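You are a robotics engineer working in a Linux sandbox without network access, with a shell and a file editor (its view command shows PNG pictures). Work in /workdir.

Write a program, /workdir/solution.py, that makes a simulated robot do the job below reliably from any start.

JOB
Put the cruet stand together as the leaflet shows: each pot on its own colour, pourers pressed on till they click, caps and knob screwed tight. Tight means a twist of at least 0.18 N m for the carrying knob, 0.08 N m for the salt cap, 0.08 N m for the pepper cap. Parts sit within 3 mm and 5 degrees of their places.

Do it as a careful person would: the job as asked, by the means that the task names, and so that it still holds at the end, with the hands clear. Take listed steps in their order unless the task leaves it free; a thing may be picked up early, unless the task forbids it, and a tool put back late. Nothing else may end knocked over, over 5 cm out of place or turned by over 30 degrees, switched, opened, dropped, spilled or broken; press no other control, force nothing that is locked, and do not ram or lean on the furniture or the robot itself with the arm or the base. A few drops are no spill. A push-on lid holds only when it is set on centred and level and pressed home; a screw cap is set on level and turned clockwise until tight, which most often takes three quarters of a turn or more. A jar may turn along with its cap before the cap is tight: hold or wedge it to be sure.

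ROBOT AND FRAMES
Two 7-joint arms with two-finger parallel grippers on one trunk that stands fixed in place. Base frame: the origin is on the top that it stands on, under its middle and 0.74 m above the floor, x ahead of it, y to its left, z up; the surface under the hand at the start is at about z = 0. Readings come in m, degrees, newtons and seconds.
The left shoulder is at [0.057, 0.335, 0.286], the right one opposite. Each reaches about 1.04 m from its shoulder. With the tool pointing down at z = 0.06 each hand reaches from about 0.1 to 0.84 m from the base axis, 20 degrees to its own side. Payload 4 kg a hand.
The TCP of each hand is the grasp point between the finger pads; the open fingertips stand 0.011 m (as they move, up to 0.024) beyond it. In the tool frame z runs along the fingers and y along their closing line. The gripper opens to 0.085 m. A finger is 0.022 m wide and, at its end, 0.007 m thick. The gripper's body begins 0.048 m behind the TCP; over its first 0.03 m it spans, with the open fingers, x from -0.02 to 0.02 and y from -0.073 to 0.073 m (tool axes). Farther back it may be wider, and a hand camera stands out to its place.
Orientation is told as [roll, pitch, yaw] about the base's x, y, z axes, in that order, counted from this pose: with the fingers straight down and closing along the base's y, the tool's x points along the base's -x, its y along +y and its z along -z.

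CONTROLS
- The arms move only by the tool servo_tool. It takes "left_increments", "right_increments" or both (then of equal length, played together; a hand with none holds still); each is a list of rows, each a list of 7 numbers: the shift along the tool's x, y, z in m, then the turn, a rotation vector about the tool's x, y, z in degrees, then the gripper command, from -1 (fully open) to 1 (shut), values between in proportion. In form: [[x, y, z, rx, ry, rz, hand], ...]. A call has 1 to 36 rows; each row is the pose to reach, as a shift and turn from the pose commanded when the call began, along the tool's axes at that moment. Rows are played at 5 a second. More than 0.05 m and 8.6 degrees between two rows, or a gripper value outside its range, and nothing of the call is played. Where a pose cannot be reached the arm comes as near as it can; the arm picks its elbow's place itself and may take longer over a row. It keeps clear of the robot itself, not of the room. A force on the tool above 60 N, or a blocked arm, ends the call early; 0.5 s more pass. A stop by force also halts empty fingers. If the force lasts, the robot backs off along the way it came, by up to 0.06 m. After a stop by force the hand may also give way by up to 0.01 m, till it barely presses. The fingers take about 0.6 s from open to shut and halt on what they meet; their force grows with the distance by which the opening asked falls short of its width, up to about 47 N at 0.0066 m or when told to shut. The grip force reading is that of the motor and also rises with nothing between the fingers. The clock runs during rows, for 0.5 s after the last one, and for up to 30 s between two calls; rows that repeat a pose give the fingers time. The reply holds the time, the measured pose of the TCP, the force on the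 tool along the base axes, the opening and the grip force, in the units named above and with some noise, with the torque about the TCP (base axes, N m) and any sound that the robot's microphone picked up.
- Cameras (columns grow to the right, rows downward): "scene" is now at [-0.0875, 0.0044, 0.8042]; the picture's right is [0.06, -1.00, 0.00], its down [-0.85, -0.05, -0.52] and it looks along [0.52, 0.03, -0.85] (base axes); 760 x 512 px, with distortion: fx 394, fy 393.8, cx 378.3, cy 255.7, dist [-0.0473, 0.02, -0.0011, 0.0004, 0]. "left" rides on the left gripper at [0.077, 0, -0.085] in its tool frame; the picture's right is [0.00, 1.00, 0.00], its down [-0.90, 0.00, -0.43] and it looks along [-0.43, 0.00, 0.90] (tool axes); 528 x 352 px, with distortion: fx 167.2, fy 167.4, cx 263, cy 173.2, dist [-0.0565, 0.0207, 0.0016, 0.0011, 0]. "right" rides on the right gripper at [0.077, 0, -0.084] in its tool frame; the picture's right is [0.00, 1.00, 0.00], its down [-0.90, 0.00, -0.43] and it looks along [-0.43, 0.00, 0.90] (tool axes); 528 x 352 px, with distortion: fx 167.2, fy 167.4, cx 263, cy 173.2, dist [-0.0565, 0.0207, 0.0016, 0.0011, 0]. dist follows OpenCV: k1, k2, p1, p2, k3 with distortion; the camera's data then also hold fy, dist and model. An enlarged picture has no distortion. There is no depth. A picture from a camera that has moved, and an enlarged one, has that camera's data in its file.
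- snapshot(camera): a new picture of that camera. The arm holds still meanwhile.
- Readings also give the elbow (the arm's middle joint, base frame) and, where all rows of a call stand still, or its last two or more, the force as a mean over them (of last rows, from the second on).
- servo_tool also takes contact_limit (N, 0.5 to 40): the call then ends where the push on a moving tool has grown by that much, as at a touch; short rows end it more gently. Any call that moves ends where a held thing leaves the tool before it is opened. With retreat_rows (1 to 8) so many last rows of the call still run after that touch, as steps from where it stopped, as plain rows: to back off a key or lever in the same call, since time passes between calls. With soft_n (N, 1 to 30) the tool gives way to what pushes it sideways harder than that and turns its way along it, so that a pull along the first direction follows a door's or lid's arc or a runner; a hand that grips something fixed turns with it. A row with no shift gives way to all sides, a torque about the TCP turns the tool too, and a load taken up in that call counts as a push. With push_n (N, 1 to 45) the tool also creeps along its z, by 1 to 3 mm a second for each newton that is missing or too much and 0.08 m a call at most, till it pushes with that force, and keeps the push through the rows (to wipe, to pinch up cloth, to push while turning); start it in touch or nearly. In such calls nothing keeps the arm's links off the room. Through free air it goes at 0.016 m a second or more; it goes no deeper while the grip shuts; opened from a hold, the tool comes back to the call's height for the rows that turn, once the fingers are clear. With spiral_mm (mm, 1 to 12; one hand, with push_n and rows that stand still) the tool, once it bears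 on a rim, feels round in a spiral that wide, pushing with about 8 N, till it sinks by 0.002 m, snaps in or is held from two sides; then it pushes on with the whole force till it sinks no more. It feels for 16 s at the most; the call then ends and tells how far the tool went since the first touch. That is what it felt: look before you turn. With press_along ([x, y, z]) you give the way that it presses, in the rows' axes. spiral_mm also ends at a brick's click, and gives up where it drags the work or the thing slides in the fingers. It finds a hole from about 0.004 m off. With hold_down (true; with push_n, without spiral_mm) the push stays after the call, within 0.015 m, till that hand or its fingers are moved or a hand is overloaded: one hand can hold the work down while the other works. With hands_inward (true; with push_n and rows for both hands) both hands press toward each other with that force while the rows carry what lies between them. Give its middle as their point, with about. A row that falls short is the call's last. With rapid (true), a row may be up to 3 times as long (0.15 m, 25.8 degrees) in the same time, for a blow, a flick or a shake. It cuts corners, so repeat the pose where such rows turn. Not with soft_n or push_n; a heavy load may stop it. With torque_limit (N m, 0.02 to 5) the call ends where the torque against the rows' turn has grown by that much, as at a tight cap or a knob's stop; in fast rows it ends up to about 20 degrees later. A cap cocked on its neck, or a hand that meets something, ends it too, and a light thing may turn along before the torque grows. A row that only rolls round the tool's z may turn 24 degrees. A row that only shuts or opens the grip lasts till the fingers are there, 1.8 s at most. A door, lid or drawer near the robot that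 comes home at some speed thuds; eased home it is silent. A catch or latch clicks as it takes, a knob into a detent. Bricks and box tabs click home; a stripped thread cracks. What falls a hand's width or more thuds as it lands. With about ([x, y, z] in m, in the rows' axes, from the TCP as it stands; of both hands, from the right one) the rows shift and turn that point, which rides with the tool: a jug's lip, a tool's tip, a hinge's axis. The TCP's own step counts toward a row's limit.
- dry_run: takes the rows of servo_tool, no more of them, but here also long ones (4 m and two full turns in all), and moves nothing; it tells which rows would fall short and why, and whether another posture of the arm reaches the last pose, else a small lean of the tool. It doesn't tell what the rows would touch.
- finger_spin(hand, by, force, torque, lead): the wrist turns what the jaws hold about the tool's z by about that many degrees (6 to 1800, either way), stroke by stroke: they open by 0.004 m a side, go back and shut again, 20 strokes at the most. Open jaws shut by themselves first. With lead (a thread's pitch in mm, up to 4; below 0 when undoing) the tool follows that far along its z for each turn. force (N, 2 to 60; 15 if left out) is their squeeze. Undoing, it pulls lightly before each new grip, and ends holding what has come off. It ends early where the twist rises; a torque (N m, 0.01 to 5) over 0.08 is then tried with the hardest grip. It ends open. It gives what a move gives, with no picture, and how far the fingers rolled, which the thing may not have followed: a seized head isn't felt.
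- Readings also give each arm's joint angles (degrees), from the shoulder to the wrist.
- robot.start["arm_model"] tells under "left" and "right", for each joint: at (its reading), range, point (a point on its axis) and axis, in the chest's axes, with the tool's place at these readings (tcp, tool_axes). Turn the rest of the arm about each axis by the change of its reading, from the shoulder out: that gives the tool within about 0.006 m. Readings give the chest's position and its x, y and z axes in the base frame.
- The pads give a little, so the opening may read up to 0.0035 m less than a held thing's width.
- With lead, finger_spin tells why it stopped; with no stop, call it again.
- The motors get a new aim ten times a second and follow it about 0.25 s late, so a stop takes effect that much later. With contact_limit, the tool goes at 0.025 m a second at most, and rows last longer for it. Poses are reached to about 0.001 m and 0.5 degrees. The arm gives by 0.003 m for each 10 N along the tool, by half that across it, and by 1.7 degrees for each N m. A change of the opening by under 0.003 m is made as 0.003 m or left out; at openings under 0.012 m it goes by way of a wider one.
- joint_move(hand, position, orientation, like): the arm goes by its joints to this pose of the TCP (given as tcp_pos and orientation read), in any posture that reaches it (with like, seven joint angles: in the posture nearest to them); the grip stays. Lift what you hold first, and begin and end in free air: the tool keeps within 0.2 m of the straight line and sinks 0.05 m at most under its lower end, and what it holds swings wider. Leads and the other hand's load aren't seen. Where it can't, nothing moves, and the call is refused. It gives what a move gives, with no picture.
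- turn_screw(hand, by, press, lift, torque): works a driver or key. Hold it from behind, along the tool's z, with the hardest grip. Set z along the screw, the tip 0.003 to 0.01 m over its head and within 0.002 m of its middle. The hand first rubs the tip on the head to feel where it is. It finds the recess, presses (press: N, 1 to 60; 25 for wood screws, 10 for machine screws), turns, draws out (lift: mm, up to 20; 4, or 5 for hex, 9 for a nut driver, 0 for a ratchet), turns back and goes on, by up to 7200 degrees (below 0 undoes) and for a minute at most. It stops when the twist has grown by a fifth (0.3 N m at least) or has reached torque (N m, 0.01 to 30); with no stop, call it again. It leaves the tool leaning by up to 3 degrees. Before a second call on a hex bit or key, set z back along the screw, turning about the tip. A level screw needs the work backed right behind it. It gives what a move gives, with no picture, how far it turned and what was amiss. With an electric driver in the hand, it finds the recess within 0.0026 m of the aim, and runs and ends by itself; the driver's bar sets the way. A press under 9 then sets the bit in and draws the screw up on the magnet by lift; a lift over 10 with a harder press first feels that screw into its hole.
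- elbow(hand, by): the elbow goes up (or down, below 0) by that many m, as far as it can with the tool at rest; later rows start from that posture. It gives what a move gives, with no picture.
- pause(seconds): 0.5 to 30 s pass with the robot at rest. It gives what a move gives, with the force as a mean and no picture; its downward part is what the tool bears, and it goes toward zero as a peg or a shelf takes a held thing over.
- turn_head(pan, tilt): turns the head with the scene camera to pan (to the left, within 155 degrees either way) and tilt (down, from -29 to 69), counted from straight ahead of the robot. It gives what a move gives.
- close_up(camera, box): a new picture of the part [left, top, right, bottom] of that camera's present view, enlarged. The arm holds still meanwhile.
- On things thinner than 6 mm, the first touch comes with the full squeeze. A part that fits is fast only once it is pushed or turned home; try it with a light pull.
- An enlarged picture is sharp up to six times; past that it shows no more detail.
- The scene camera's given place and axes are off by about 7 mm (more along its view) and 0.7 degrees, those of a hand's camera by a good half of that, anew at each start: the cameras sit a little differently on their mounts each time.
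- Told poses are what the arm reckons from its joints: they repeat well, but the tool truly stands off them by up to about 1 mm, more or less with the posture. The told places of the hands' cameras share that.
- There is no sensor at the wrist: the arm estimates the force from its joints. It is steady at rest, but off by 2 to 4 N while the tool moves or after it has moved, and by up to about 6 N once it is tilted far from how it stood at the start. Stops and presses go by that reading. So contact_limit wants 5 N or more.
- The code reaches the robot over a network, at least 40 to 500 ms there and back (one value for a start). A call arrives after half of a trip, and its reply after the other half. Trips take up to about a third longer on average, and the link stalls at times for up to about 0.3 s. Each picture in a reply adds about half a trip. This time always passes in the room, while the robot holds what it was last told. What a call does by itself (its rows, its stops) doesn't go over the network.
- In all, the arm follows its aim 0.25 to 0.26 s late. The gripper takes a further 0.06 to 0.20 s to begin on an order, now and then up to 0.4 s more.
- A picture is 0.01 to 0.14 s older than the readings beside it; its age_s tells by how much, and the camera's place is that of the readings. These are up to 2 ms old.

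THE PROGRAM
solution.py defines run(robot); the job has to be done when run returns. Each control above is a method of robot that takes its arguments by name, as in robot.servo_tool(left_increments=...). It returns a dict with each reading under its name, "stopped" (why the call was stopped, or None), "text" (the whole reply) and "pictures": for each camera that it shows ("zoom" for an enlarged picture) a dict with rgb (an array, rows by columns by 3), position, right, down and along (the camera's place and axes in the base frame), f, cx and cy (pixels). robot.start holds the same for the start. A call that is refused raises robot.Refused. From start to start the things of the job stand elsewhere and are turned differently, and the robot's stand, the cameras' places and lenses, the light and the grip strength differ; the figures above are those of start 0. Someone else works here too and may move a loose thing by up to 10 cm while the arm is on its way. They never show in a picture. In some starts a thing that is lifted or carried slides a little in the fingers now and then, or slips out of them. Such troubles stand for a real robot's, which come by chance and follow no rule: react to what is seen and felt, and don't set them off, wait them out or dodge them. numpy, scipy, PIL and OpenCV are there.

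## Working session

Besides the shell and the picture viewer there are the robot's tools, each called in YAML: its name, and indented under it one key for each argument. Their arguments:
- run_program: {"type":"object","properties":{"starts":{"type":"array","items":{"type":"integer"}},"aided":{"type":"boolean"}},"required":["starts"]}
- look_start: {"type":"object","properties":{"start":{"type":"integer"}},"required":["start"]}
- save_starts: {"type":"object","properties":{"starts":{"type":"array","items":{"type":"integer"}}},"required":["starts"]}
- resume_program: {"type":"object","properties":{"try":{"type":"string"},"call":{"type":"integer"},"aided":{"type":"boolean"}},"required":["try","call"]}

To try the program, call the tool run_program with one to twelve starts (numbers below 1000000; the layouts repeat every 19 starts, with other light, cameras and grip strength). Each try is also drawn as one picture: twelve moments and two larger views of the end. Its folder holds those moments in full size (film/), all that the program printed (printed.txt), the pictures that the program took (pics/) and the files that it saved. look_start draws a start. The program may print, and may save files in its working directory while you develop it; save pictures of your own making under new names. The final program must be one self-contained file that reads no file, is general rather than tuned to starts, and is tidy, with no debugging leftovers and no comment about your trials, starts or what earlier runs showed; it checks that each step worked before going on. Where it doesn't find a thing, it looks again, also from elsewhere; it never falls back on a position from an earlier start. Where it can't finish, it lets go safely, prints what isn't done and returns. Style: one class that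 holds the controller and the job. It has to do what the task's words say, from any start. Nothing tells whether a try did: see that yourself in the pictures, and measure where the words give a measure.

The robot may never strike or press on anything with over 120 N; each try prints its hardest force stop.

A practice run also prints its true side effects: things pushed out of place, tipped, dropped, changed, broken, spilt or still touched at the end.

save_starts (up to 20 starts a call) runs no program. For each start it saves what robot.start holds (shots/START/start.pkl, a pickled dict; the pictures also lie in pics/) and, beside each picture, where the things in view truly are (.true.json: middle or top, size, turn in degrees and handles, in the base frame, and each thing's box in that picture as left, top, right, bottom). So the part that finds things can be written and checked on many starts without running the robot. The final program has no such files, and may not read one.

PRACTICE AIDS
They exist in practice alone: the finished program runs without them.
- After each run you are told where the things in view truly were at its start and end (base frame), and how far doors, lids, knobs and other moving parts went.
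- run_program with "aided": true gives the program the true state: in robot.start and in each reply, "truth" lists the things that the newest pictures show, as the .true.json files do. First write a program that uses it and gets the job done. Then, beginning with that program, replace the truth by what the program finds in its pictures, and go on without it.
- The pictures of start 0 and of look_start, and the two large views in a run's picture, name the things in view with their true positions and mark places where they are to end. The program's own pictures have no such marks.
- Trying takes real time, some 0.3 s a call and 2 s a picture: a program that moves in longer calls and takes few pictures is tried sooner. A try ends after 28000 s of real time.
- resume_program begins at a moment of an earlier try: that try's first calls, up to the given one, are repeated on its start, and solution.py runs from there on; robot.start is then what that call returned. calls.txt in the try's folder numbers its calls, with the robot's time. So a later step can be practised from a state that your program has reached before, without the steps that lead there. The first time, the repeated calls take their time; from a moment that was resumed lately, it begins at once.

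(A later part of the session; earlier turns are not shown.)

run_program:
  starts: [6,11]
  aided: true

```text
start 6: the program ran to its end; ended at 4362 s after 811 calls; force stops 0; side effects: cruet vinegar broken; picture: runs/034_start6/film.png
truly, at the start (base frame, m): cruet stand foot middle [0.48, 0.029, 0.079], turned 98.0 degrees; holder plate middle [0.437, -0.24, 0.012], turned 90.0 degrees; handle sleeve middle [0.4, 0.35, 0.054], turned 90.0 degrees; oil cruet middle [0.553, -0.302, 0.059], turned 90.0 degrees; vinegar cruet middle [0.553, -0.178, 0.059], turned 90.0 degrees; salt shaker middle [0.47, 0.21, 0.034], turned 90.0 degrees; pepper shaker middle [0.46, 0.282, 0.034], turned 144.0 degrees; piri-piri bottle middle [0.4, 0.21, 0.047], turned 90.0 degrees; toothpick pot middle [0.4, 0.28, 0.041], turned 90.0 degrees; carrying knob middle [0.475, 0.361, 0.019], turned 123.0 degrees; oil pourer middle [0.613, -0.268, 0.023], turned 90.0 degrees; vinegar pourer middle [0.613, -0.212, 0.023], turned 90.0 degrees; salt cap middle [0.546, 0.226, 0.011], turned 128.0 degrees; pepper cap middle [0.545, 0.28, 0.011], turned 90.0 degrees; cruet tray middle [0.505, -0.24, 0.006], turned 90.0 degrees; cruet stand leaflet middle [0.195, -0.003, 0.133], turned 85.0 degrees
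truly, at the end (base frame, m): cruet stand foot middle [0.481, 0.03, 0.079], turned 98.0 degrees; holder plate middle [0.48, 0.03, 0.038], turned 98.0 degrees; handle sleeve middle [0.48, 0.03, 0.096], turned 109.0 degrees; oil cruet middle [0.456, -0.021, 0.061], turned -115.0 degrees; salt shaker middle [0.47, 0.21, 0.034], turned 90.0 degrees; pepper shaker middle [0.46, 0.282, 0.034], turned 144.0 degrees; piri-piri bottle middle [0.4, 0.209, 0.047], turned 90.0 degrees; toothpick pot middle [0.4, 0.279, 0.041], turned 90.0 degrees; carrying knob middle [0.481, 0.03, 0.161], turned -13.0 degrees; oil pourer middle [0.456, -0.021, 0.125], turned -125.0 degrees; vinegar pourer middle [0.456, 0.089, 0.028], turned 146.0 degrees; salt cap middle [0.546, 0.226, 0.011], turned 128.0 degrees; pepper cap middle [0.545, 0.28, 0.011], turned 90.0 degrees; shaker tray middle [0.505, 0.28, 0.013], turned 90.0 degrees; cruet tray middle [0.504, -0.237, 0.006], turned 91.0 degrees
['the vinegar cruet is not to be seen: trying again', 'the vinegar cruet is not to be seen: trying again', 'the vinegar cruet is not to be seen: trying again', 'the vinegar cruet is not to be seen: trying again', 'the vinegar cruet is not to be seen: trying again', 'the fallen oil pourer is not where it was: trying again', 'the vinegar pourer is not on its seat: trying again', 'the vinegar pourer is not to be seen: trying again', 'the vinegar pourer is not to be seen: trying again', 'the vinegar pourer is not to be seen: trying again', 'the vinegar pourer is not to be seen: trying again', 'not done: salt shaker, pepper shaker, salt cap, pepper cap, piri-piri bottle, toothpick pot']

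start 11: the program ran to its end; ended at 4319 s after 777 calls; force stops 0; side effects: cruet oil pourer on the floor; cruet vinegar pourer on the floor; picture: runs/034_start11/film.png
truly, at the start (base frame, m): cruet stand foot middle [0.506, 0.083, 0.079], turned 84.0 degrees; holder plate middle [0.437, -0.19, 0.012], turned 90.0 degrees; handle sleeve middle [0.4, 0.4, 0.054], turned 90.0 degrees; oil cruet middle [0.553, -0.252, 0.059], turned 90.0 degrees; vinegar cruet middle [0.553, -0.128, 0.059], turned 90.0 degrees; salt shaker middle [0.47, 0.26, 0.034], turned 90.0 degrees; pepper shaker middle [0.47, 0.33, 0.034], turned 90.0 degrees; piri-piri bottle middle [0.4, 0.26, 0.047], turned 90.0 degrees; toothpick pot middle [0.4, 0.33, 0.041], turned 90.0 degrees; carrying knob middle [0.485, 0.394, 0.019], turned -114.0 degrees; oil pourer middle [0.613, -0.218, 0.023], turned 90.0 degrees; vinegar pourer middle [0.613, -0.162, 0.023], turned 90.0 degrees; salt cap middle [0.545, 0.26, 0.011], turned 90.0 degrees; pepper cap middle [0.533, 0.314, 0.011], turned -14.0 degrees; cruet stand leaflet middle [0.172, 0.032, 0.133], turned 92.0 degrees; cruet tray middle [0.505, -0.19, 0.006], turned 90.0 degrees
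truly, at the end (base frame, m): cruet stand foot middle [0.506, 0.083, 0.079], turned 84.0 degrees; holder plate middle [0.506, 0.083, 0.038], turned 84.0 degrees; handle sleeve middle [0.506, 0.083, 0.096], turned -24.0 degrees; oil cruet middle [0.469, 0.04, 0.061], turned -2.0 degrees; vinegar cruet middle [0.477, 0.13, 0.061], turned 126.0 degrees; salt shaker middle [0.473, 0.254, 0.034], turned 91.0 degrees; pepper shaker middle [0.472, 0.324, 0.034], turned 91.0 degrees; piri-piri bottle middle [0.403, 0.253, 0.047], turned 91.0 degrees; toothpick pot middle [0.402, 0.323, 0.041], turned 91.0 degrees; carrying knob middle [0.506, 0.083, 0.161], turned 146.0 degrees; oil pourer middle [0.997, -0.72, -0.727], turned -72.0 degrees; salt cap middle [0.548, 0.255, 0.011], turned 91.0 degrees; pepper cap middle [0.535, 0.308, 0.011], turned -13.0 degrees; shaker tray middle [0.507, 0.322, 0.013], turned 91.0 degrees; cruet tray middle [0.505, -0.19, 0.006], turned 90.0 degrees
['the oil pourer is not to be seen: trying again', 'the oil pourer is not to be seen: trying again', 'the oil pourer is not to be seen: trying again', 'the oil pourer is not on its seat: trying again', 'the oil pourer is not to be seen: trying again', 'the vinegar pourer is not to be seen: trying again', 'the vinegar pourer is not on its seat: trying again', 'the vinegar pourer is not to be seen: trying again', 'the vinegar pourer is not to be seen: trying again', 'the vinegar pourer is not to be seen: trying again', 'not done: salt shaker, pepper shaker, salt cap, pepper cap, piri-piri bottle, toothpick pot']
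```

```bash
cd /workdir; cp dev/core_029.py solution.py; python dev/sum.py 034 | cut -c1-3000
```

```text
## 034_start6 hand slee@84 THUD@99 !!handle sleeve up 85 tip -24 -> [0.385, 0.333, 0.018] tilt 84@103 !!let go@103; hand slee@104 !!over handle sleeve@128 same@131[0,0/0]> T[0,-3/180] SPIRAL@139; carr knob@146 32; oil crue@185 THUD@200 !!oil cruet up 71 tip 25 -> [0.441, -0.318, 0.026] tilt 92@204 !!let go@204; oil crue@205 !!over oil cruet@232 c.29(0.9)@252 c.34(1.2)@255; vine crue@255 CRASH@270 !!vinegar cruet up 83 tip -23 -> [14.507, 2.09, -60.707] tilt 53@273 !!let go@273; vine crue@274 c.11(14210.6)@298 c.11(14209.6)@301 c.07(14210.0)@304 c.07(14210.4)@308 !!the vinegar cruet is not to be seen@308; vine crue@308 c.15(14209.5)@328 c.10(14209.5)@331 c.07(14210.3)@334 c.10(14210.6)@338 !!the vinegar cruet is not to be seen@338; vine crue@338 c.14(14210.1)@360 c.11(14209.5)@363 c.09(14210.6)@366 c.08(14210.5)@370 !!the vinegar cruet is not to be seen@370; vine crue@370 c.14(14210.2)@395 c.06(14209.2)@398 c.08(14210.3)@401 c.10(14211.0)@405 !!the vinegar cruet is not to be seen@405; vine crue@405 c.13(14210.4)@425 c.09(14209.6)@428 c.07(14210.3)@431 c.08(14210.2)@435 !!the vinegar cruet is not to be seen@435; vine crue@435 c.13(14210.0)@456 c.08(14209.6)@459 c.08(14210.3)@462 c.08(14210.2)@466 !!the vinegar cruet is not to be seen@466 !!up vinegar cruet@466; oil pour@466 !!oil pourer up 89 tip -21 -> [0.655, -0.232, 0.016] tilt 81@483 !!let go@483; oil pour@484 p.24(1.4)@503 p.30(2.1)@503 !!the fallen oil pourer is not where it was@503; oil pour@505 p.30(1.5)@511 p.30(2.1)@511 !!over oil pourer@523 same@527[0,0/0]> T[-0,4/11] same@531[0,0/0]> T[-0,4/11] SPIRAL@538 same@541[0,0/0]> T[0,5/11] same@545[0,0/0]> T[-0,5/11] SPIRAL@553 same@556[0,0/0]> T[-0,6/8] SLID@560[-0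,5/0]> T[-0,5/8]; vine pour@581 !!vinegar pourer up 62 tip 21 -> [0.53, -0.203, 0.017] tilt 90@599 !!let go@599; vine pour@600 !!over vinegar pourer@628 a.03(14209.6)@637 !!the vinegar pourer is not on its seat@648; vine pour@650 c.09(24.4)@672 c.05(22.8)@675 c.12(23.4)@678 c.07(22.7)@682 !!the vinegar pourer is not to be seen@682; vine pour@682 c.10(24.8)@704 c.06(23.6)@707 c.10(23.5)@710 c.04(22.8)@714 !!the vinegar pourer is not to be seen@714; vine pour@714 c.09(24.7)@736 c.05(22.7)@739 c.12(23.6)@742 c.03(23.2)@746 !!the vinegar pourer is not to be seen@746; vine pour@746 c.09(24.5)@768 c.05(23.5)@771 c.11(23.8)@774 c.06(22.9)@778 !!the vinegar pourer is not to be seen@778; vine pour@778 c.12(24.2)@800 c.07(22.7)@803 c.11(23.7)@806 c.05(22.8)@810 !!the vinegar pourer is not to be seen@810 !!up vinegar pourer@810
## 034_start11 hand slee@84 !!handle sleeve up 53 tip -25 -> [0.38, 0.418, 0.018] tilt 84@103 !!let go@103; hand slee@104 !!over handle sleeve@128 same@131[0,0/0]> T[0,0/179]; carr knob@144 23 31; oil crue@186 !!oil cruet up 57 tip 24 -> [0.512, -0.258, 0.059] tilt 0@205 !!let go@205; oil crue@206 !!oil cruet up 74 tip 17 -> [0.399, -0.28, 0.026] tilt 92@228 !!let go@228; oil crue@229 !!over oil cruet@260; vine crue@279 !!vinegar cruet up 57 tip -25 -> [0.586, -0.115, 0.059] tilt 0@296 !!let go@296; vine crue@297 !!vinegar cruet up 71 tip -22 -> [0.694, -0.08, 0.026] tilt 103@317 !!let go@317; vine crue@318 !!over vinegar cruet@348; oil pour@367 THUD, THUD@380 THUD@381 !!oil pourer up 94 tip -17 -> [0.997, -0.72, -0.727] tilt 90@384 !!let go@384; oil pour@385 c.08(924.7)@405 c.20(925.6)@408 c.25(925.2)@411 c.23(924.6)@415 !!the oil pourer is not to be seen@415; oil pour@415 c.23(924.8)@436 c.22(925.9)@439 c.27(925.4)@442 c.26(924.8)@446 !!the oil pourer is not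 to be seen@446; oil pour@446 c.22(924.2)@467 c.20(926.0)@470 c.29(925.4)@473 c.23(924.8)@477 !!the oil pourer is not to be seen@477; oil pour@477 c.22(924.3)@498 c.24(925.9)@501 c.31(925.4)@504 !!the oil pourer is not on its seat@509; oil pour@511 c.21(924.5)@531 c.14(926.0)@534 c.28(925.3)@537 c.22(924.8)@541 !!the oil pourer is not to be seen@541; oil pour@541 c.21(924.3)@562 c.26(926.1)@565 c.25(925.3)@568 c.23(924.9)@572 !!the oil pourer is not to be seen@572 !!up oil pourer@572; vine pour@572 THUD@586 THUD@587 !!vinegar pourer up 95 tip -23 -> [0.708, -0.189, -0.727] tilt 90@590 !!let go@590; vine pour@591 c.11(393.5)@613 c.29(394.0)@616 c.20(393.9)@619 c.27(393.6)@623 !!the vinegar pourer is not to be seen@623; vine pour@623 c.13(393.9)@644 c.32(394.0)@647 !!the vinegar pourer is not on its seat@652; vine pour@654 c.17(393.6)@674 c.28(394.0)@677 c.16(394.3)@680 c.24(393.7)@684 !!the vinegar pourer is not to be seen@684; vine pour@684 c.14(393.4)@704 c.26(393.9)@707 c.24(393.7)@710 c.25(393.9)@714 !!the vinegar pourer is not to be seen@714; vine pour@714 c.16(393.5)@735 c.30(394.1)@738 c.18(393.5)@741 c.26(393.7)@745 !!the vinegar pourer is not to be seen@745; vine pour@745 c.13(393.5)@766 c.22(394.3)@769 c.22(393.2)@772 c.24(393.4)@776 !!the vinegar pourer is not to be seen@776 !!up vinegar pourer@776
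```

```bash
cd /workdir/dev; cmp ../solution.py core_029.py && echo fallback-in-place; cp core.py core_034.py; awk 'length>120{print FILENAME": "FNR": "length}' core.py; python -m pyflakes core.py 2>&1 | head; sed -n 1,135p core.py
```

```text
fallback-in-place
python3.13: No module named pyflakes
"""Put the cruet stand together, step by step as its leaflet shows.

Parts are found by matching their outlines to the edges in a picture, and are
seated by touch.  A hand's pose is [x, y, z, heading, lean]: the heading is the
direction in which its camera stands out, and the lean tips the hand that way;
a sixth number, where there is one, rolls it to the side.
A thing's pose is [x, y, z, roll, pitch, yaw] of the middle of its underside.
Lengths are in metres, except in the tables, which are in millimetres.
"""
from contextlib import suppress
from itertools import product
from types import SimpleNamespace

import cv2
import numpy as np
from scipy.ndimage import maximum_filter
from scipy.optimize import least_squares
from scipy.spatial.transform import Rotation

MM = 1e-3
UP = np.array([0.0, 0.0, 1.0])
SIDES = {"left": 1, "right": -1}
WIDE_OPEN = 0.085
UPPER_ARM, FOREARM, WRIST = 0.4208, 0.3143, 0.3095
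LONGEST, MOST_BENT = 0.722, 114  # from shoulder to wrist, and degrees at the wrist
GIVE = 0.00055  # how far the arm sinks, for each newton, when a push is over
ON_THE_TABLE = np.array([1, 1, 0, 0, 0, 1])  # what such a thing keeps of a pose
FLOORS = np.array([0.0, 0.004])  # the table and a tray
WORK_MIDDLE, WORK_REACH = np.array([0.45, 0.02, 0.004]), 0.48
OVER_PARTS, OVER_STAND, PARKED = 0.13, 0.188, 0.36  # heights that clear them
MEETING = np.array([0.45, 0, 0.28])  # where one hand passes a part to the other


def kind(profile, bore=0, grip=0, shift=0, width=0, leans=(0,), meets=0, rests=0, seat=None,
         play=(0, 0, 0, 0), base=(0, 0, 0)):
    """An upright round thing.

    profile: (radius, height) from the bottom up; bore: radius of its mouth.
    grip, shift, width: height of the fingertips on it, its offset along the
    pads, and its width there.  meets, rests, seat: height of its underside
    where it first meets the stand, when it is set on, and when it is fast.
    play: how far its z, roll, pitch and yaw may be off when it has been found.
    base: x, z and pitch of its true underside, if it is a part that has fallen over.
    """
    return SimpleNamespace(
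        profile=np.array(profile) * MM, bore=bore * MM, grip=grip * MM, shift=shift * MM,
        width=width * MM, leans=leans, meets=meets * MM, rests=rests * MM,
        seat=(rests if seat is None else seat) * MM, play=np.array(play) * [MM, 1, 1, 1],
        base=np.array([base[0] * MM, 0, base[1] * MM, 0, base[2], 0]), oblong=play[3] > 0, lying=None, slides=[0])


def tipped_over(shape, pitch):
    """That kind after its top has tipped toward x by that pitch, with its widest stretch over the origin.

    Its profile only bounds the shape that is lying there.  Its slides are the places at which it can be gripped.
    """
    (radii, heights), sin, cos = shape.profile.T / MM, np.sin(np.radians(pitch)), np.cos(np.radians(pitch))
    radius, widest = radii.max(), heights[radii == radii.max()]
    waist, height = widest.mean(), max(radii * sin - heights * cos)
    half = max(waist, heights[-1] - waist, radius)
    fallen = kind([(half, 0), (half, height + radius * sin)], grip=height + waist * cos - 6, width=2 * radius,
                  play=(3, 0, 4, 3), base=(-waist * sin, height, pitch))
    fallen.slides += [slide * MM for slide in (12, -12, -24, -36) if abs(slide) + 10 < np.ptp(widest) / 2]
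    narrower = 0.7 * (shape is CRUET)  # its glossy sides mirror what it lies on
    fallen.lying = kind(np.c_[radii - narrower, heights], shape.bore / MM)
    return fallen


PLATE = kind([(18, 0), (18, 16)], grip=10.3, shift=-5.5, width=24, leans=(28,), meets=157, rests=30, play=(0, 0, 0, 3))
SLEEVE = kind([(9, 0), (9, 100), (4.3, 100)], 4.3, grip=78, width=18, meets=157, rests=46)
KNOB = kind([(12.5, 0), (12.5, 11), (15, 14), (15, 23), (13.3, 27), (7, 30.3), (0, 30.5)],
            grip=12, width=30, meets=157, rests=152, seat=146)
CRUET = kind([(24, 0), (24, 66), (20.5, 78), (15.5, 86), (12.3, 94), (12.3, 100), (7.8, 100),
              (7.8, 110)], 5.8, grip=92, width=24.5, meets=34, rests=6)
POURER = kind([(13, 0), (13, 14.2), (3.5, 17), (2.5, 38)], 1.5,
              grip=3, width=26, meets=116, rests=107, seat=106)
SHAKER = kind([(17, 0), (17, 51.5), (12, 51.5), (12, 60)], 10,
              grip=39, width=34, leans=(20, 15), meets=34, rests=6)
CAP = kind([(16.8, 0), (16.8, 11.2), (12, 12.7), (0, 14)],
           grip=4, shift=4, width=34, leans=(20, 15), meets=66, rests=62, seat=58)
BOTTLE = kind([(17, 0), (17, 56), (14.5, 62), (7.3, 70), (7.3, 86)],
              grip=42, width=34, leans=(0, 15), meets=34, rests=6)
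POT = kind([(17, 0), (17, 60), (15, 66), (11, 70.5), (0, 73)], 2,
           grip=42, width=34, leans=(0, 15), meets=34, rests=6)
OVERTURNED_CAP = kind([(12, 0), (16.8, 2.8), (16.8, 14)], 13,
                      grip=4, shift=4, width=34, leans=(20, 15), base=(0, 14, 180))
PEG = kind([(4, 0), (4, 24)])  # on which the sleeve stands at first
POST = kind([(3, 52), (3, 157)])
PEDESTAL = kind([(16, 6), (16, 30), (11, 30), (11, 46), (3, 46), (3, 157)])
SLAB = kind([(26, 0), (26, 34)])
RIM = kind([(1000, 0), (1000, 12)])  # all that lies beyond a tray's rim

# The coloured spots of the foot: place, radius, and radius of the plate's hole over it.
SPOTS = {"green": (-46, 32, 21.8, 24.5), "red": (46, 32, 21.8, 24.5),
         "orange": (-79, -36, 14.8, 17.5), "white": (-27, -36, 14.8, 17.5),
         "black": (27, -36, 14.8, 17.5), "blue": (79, -36, 14.8, 17.5)}

# Ranges of hue, saturation, and brightness against the surroundings.
COLOURS = {"green": ((48, 150), (0.3, 1), (0, 1.3)), "red": ((-25, 22), (0.45, 1), (0, 1.3)),
           "orange": ((15, 42), (0.6, 1), (0, 1.3)), "blue": ((195, 260), (0.25, 1), (0, 1.3)),
           "brown": ((15, 45), (0.38, 0.8), (0, 0.95)), "white": ((-60, 300), (0, 0.42), (0.62, 9)),
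           "black": ((-60, 300), (0, 0.55), (0, 0.6))}

# The parts in the leaflet's order: kind, colour, and the part that it goes onto.
PARTS = {name: SimpleNamespace(kind=shape, colour=colour, onto=onto) for name, shape, colour, onto in [
    ("holder plate", PLATE, "black", None),
    ("handle sleeve", SLEEVE, "brown", None),
    ("carrying knob", KNOB, "brown", "handle sleeve"),
    ("oil cruet", CRUET, "green", None),
    ("vinegar cruet", CRUET, "red", None),
    ("oil pourer", POURER, "green", "oil cruet"),
    ("vinegar pourer", POURER, "red", "vinegar cruet"),
    ("salt shaker", SHAKER, "white", None),
    ("pepper shaker", SHAKER, "black", None),
    ("salt cap", CAP, "white", "salt shaker"),
    ("pepper cap", CAP, "black", "pepper shaker"),
    ("piri-piri bottle", BOTTLE, "orange", None),
    ("toothpick pot", POT, "blue", None)]}
STEPS = list(PARTS)
ON_THE_POST = STEPS[:3]

# The ways in which parts may lie when they have fallen over.  Such forms count as further parts.
WAYS = [(CAP, "overturned", OVERTURNED_CAP), (POURER, "nose-down", tipped_over(POURER, 114))] + [
    (shape, "fallen", tipped_over(shape, 90)) for shape in (SLEEVE, KNOB, CRUET, POURER, SHAKER, BOTTLE, POT)]
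FALLEN = {name: {f"{word} {name}": SimpleNamespace(kind=form, colour=part.colour)
                 for shape, word, form in WAYS if shape is part.kind} for name, part in PARTS.items()}
PARTS |= {name: part for forms in FALLEN.values() for name, part in forms.items()}

TRIES = 7  # for each step
KNOB_TWIST, CAP_TWIST = 0.27, 0.11  # N m, with a margin over the 0.18 and 0.08 asked for
CAP_SWEEP = 35  # degrees to either side that the hand turns a cap beside the handle
CAP_DEPTH = 0.01  # from where the shut fingertips meet a cap down to where they grip it
TRIM_SPREAD = np.array([0.005] * 3 + [0.01] * 3)  # how far a camera may sit off its told pose
LOOSE_FIT = [0.006, 0.006, 0.006, 1, 1, 3]  # how far that may seem to shift and turn a thing
FINEST = 0.0003  # how true to its outline a part is
```

```bash
cd /workdir/dev; python - <<'E'
import ast,re,collections
src=open('core.py').read(); t=ast.parse(src)
words=collections.Counter(re.findall(r'\w+',src))
names=[n.name for n in ast.walk(t) if isinstance(n,(ast.FunctionDef,ast.ClassDef))]
for n in t.body:
    if isinstance(n,ast.Assign): names+=[x.id for tg in n.targets for x in ast.walk(tg) if isinstance(x,ast.Name)]
print('once only:',[n for n in names if words[n]<2])
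for f in ast.walk(t):
    if isinstance(f,ast.FunctionDef):
        st={x.id for x in ast.walk(f) if isinstance(x,ast.Name) and isinstance(x.ctx,ast.Store)}|{a.arg for a in f.args.args}
        ld={x.id for x in ast.walk(f) if isinstance(x,ast.Name) and isinstance(x.ctx,ast.Load)}
        if st-ld-{'_','self'}: print(f.name,'unused',st-ld-{'_','self'})
E
awk '/# -+ handling/,/def holds/' core.py
```

```text
once only: ['__init__']
    # ---------------------------------------------------------------- handling

    def held_place(self):
        position, axes = self.tool(self.held.hand)
        return position + axes @ self.held.hold

    def look_from_above(self, hand, name):
        """Look straight down on a part, note where it and its neighbours are now, and return the view."""
        for aside in (0, 40, -40):
            place = self.loose[name]
            bearing = self.bearing(hand, place)
            outward = np.degrees(np.arctan2(*(place - self.stand)[1::-1]))
            heading = np.clip(nearest_angle(outward + aside, bearing), bearing - 115, bearing + 115)
            self.travel(hand, np.r_[place[:2] - turn(heading)[:2, 0] * 0.06, 0.22, heading, 0])
            wide = self.look(hand, box_around(place, 0.15, 0, 0.05))
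            for other in STEPS[len(self.done) + 1:]:
                if np.linalg.norm(self.loose.get(other, place)[:2] - place[:2]) < 0.2:
                    pose, support = self.spot(wide, other, np.r_[place[:2], FLOORS[1]], 0.14)
                    if support > 0.5:
                        self.loose[other] = pose
            view = self.look_at(hand, name, place, 0.02)
            pose, _ = self.spot(view, name, place, 0.015)
            if pose is not None:
                self.loose[name], self.rims = pose, self.rims_near(wide, pose)
                return view
            del self.loose[name]
            self.false_leads.append(place)
            self.loose |= self.search(wide, [name], place[:3], 0.14)[0] or self.find([name], FLOORS[1])
        del self.loose[name]
        raise RuntimeError(f"the {name} is not seen from above")

    def pick(self, name):
        """Take a loose part."""
        shape = PARTS[name].kind
        hand = self.plan(name)[0]
        above = self.look_from_above(hand, name)
        if self.plan(name)[0] != hand:
            hand = self.plan(name)[0]
            above = self.look_from_above(hand, name)
        if shape is CAP and self.shows_mouth(above, self.loose[name]):
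            self.loose["overturned " + name] = self.loose.pop(name)
            raise RuntimeError(f"the {name} lies upside down")
        _, lean, heading, slide = self.plan(name)
        hold, place = self.hold(shape, lean), self.loose[name]
        self.tried.append((slid(place, slide), heading))
        self.openings[hand] = shape.width + (0.02 if shape is PLATE else 0.012)
        hover = self.hand_pose(slid(place, slide), heading, lean, hold)
        hover[2] += shape.profile[-1, 1] - shape.grip + 0.02
        self.travel(hand, np.r_[hover[:2], max(hover[2], OVER_PARTS + 0.025), hover[3:]])
        if self.lower(hand, hover) > 0.004:
            raise RuntimeError(f"something is in the way over the {name}")
        beside = self.look_at(hand, name, place)
        found, _ = self.fit([above, beside], name, place, [0.003, 0.003, 0.004, *shape.play[1:]], (12, 6, 3, 2))
        found[2] = FLOORS[np.abs(FLOORS - found[2]).argmin()] if found[2] < 0.008 else found[2]
        found, support = self.fit([beside], name, found, [0.002, 0.002, 0, 0, 0, shape.play[3]], (4, 2))
        if support < SURE or np.linalg.norm(found[:2] - place[:2]) > 0.004:
            raise RuntimeError(f"the {name} is not where it was")
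        heading += found[5] - place[5]
        self.loose[name] = found
        goal = self.hand_pose(slid(found, slide), heading, lean, hold)
        self.move(hand, goal + np.r_[0, 0, hover[2] - goal[2] - 0.008, 0, 0])
        if shape.lying:
            goal = self.roll_clear(hand, name, goal)
        if self.lower(hand, goal) > 0.0045:
            raise RuntimeError(f"the fingers do not get down beside the {name}")
        if not self.holds(self.grip(hand, 0), shape):
            self.grip(hand, shape.width + 0.012)
            raise RuntimeError(f"the fingers do not shut on the {name} alone")
        position, axes = self.tool(hand)
        found = self.loose.pop(name)
        self.held = SimpleNamespace(
            name=name, hand=hand, hold=axes.T @ (found[:3] - position) * [1, 0, 1], lean=self.pose(hand)[4],
            source=found, heading=heading, facing=nearest_angle(heading - found[5], 90))
        if shape is SLEEVE:
            self.pegs.append((PEG, found[:3]))
        elif not shape.lying:
            self.clearings.append(found)

    def roll_clear(self, hand, name, goal):
        """Roll a fallen part, between the open fingers, away from a rim that they would land on.

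        Returns the hand's goal, shifted with the part.
        """
        place, across = self.loose[name], turn(goal[3])[:, 1]
        away = sum(across @ (place[:3] - rim) for _, rim in self.rims)
        lift = np.r_[0, 0, RIM.profile[-1, 1] + 0.0015 - place[2] - PARTS[name].kind.grip, 0, 0]
        if lift[2] < 0 or abs(away) < 0.3:
            return goal
        shift = 0.018 * np.sign(away) * across
        self.lower(hand, goal + lift)
        self.lower(hand, goal + lift + np.r_[shift, 0, 0])
        self.loose[name] = place + np.r_[shift, 0, 0, 0]
        return goal + np.r_[shift, 0, 0]

    def hand_over(self, name):
        """Tip a fallen part's top toward the other hand, which takes it from there as if it stood upright."""
        held, shape = self.held, PARTS[name].kind
        giver, (taker,) = held.hand, set(SIDES) - {held.hand}
        form = PARTS[held.name].kind
        base, forward = form.base, -1 if form.lying and held.facing > 90 else 1
        slant = (base[4] + held.source[4]) / 2
        offset = (placed(held.source, base[None])[0][0] - held.source[:3]) @ tool_axes(held.heading, held.lean)
        self.travel(giver, np.r_[MEETING, -90 * SIDES[giver] * forward, held.lean - slant * forward], 0.08)
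        underside = self.held_place() + self.tool(giver)[1] @ offset
        lean = min(shape.leans, key=lambda lean: self.rate_headings(taker, name, self.seat(name), lean, True)[1].min())
        tipped = Rotation.from_euler("x", slant * SIDES[giver], degrees=True).as_matrix()
        axes = tipped @ tool_axes(0, lean)
        roll, pitch, yaw = Rotation.from_matrix(axes * [-1, 1, -1]).as_euler("xyz", degrees=True)
        goal = np.r_[underside - axes @ self.hold(shape, lean), nearest_angle(yaw + 180, 0), -pitch, roll]
        clear = goal + np.r_[tipped @ UP * (shape.profile[-1, 1] - shape.grip + 0.02), 0, 0, 0]
        self.openings[taker] = shape.width + 0.02
        self.move(taker, clear + np.r_[tipped @ UP * 0.04, 0, 0, 0], clear)
        if self.lower(taker, goal, 8) > 0.003 or not self.holds(self.grip(taker, 0), shape):
            self.grip(taker, shape.width + 0.02)
            self.move(taker, clear)
            raise RuntimeError(f"the {taker} hand does not get hold of the {name}")
        source = min(self.clearings, key=lambda place: np.linalg.norm(place[:3] - self.shoulders[taker]))
        self.held = SimpleNamespace(name=name, hand=taker, hold=self.hold(shape, lean), lean=lean,
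                                    source=source * [1, 1, 1, 0, 0, 0], heading=self.bearing(taker, source))
        self.grip(giver, form.width + 0.012)
        self.move(giver, self.pose(giver) - np.r_[0.07 * self.tool(giver)[1][:, 2], 0, 0])

    @staticmethod
    def holds(opening, shape):
```

```bash
cd /workdir; ls; ls dev; cmp dev/core.py dev/core_034.py && echo same; cmp solution.py dev/core_029.py && echo sol029; wc -l dev/core.py; python -m pyflakes dev/core.py 2>&1 | head
```

```text
dev
pics
runs
shots
solution.py
start0
__pycache__
base.py
c1.py
c2.py
core.py
core_027.py
core_028.py
core_029.py
core_031.py
core_034.py
data.py
drop.py
drop2.py
e1.py
e2.py
e3.py
e4.py
ed.py
ex.py
h1.py
h2.py
h3.py
h4.py
hv.py
last.sh
m1.py
m2.py
mo.py
mont.py
mp.py
off.py
ov.py
pics.py
r1.py
re1.py
show.py
sum.py
t1.py
t2.py
t3.py
t4.py
t5.py
t6.py
t7.py
t8.py
t9.py
vi.py
vis.py
wrap.py
x1.py
same
sol029
1368 dev/core.py
python3.13: No module named pyflakes
```

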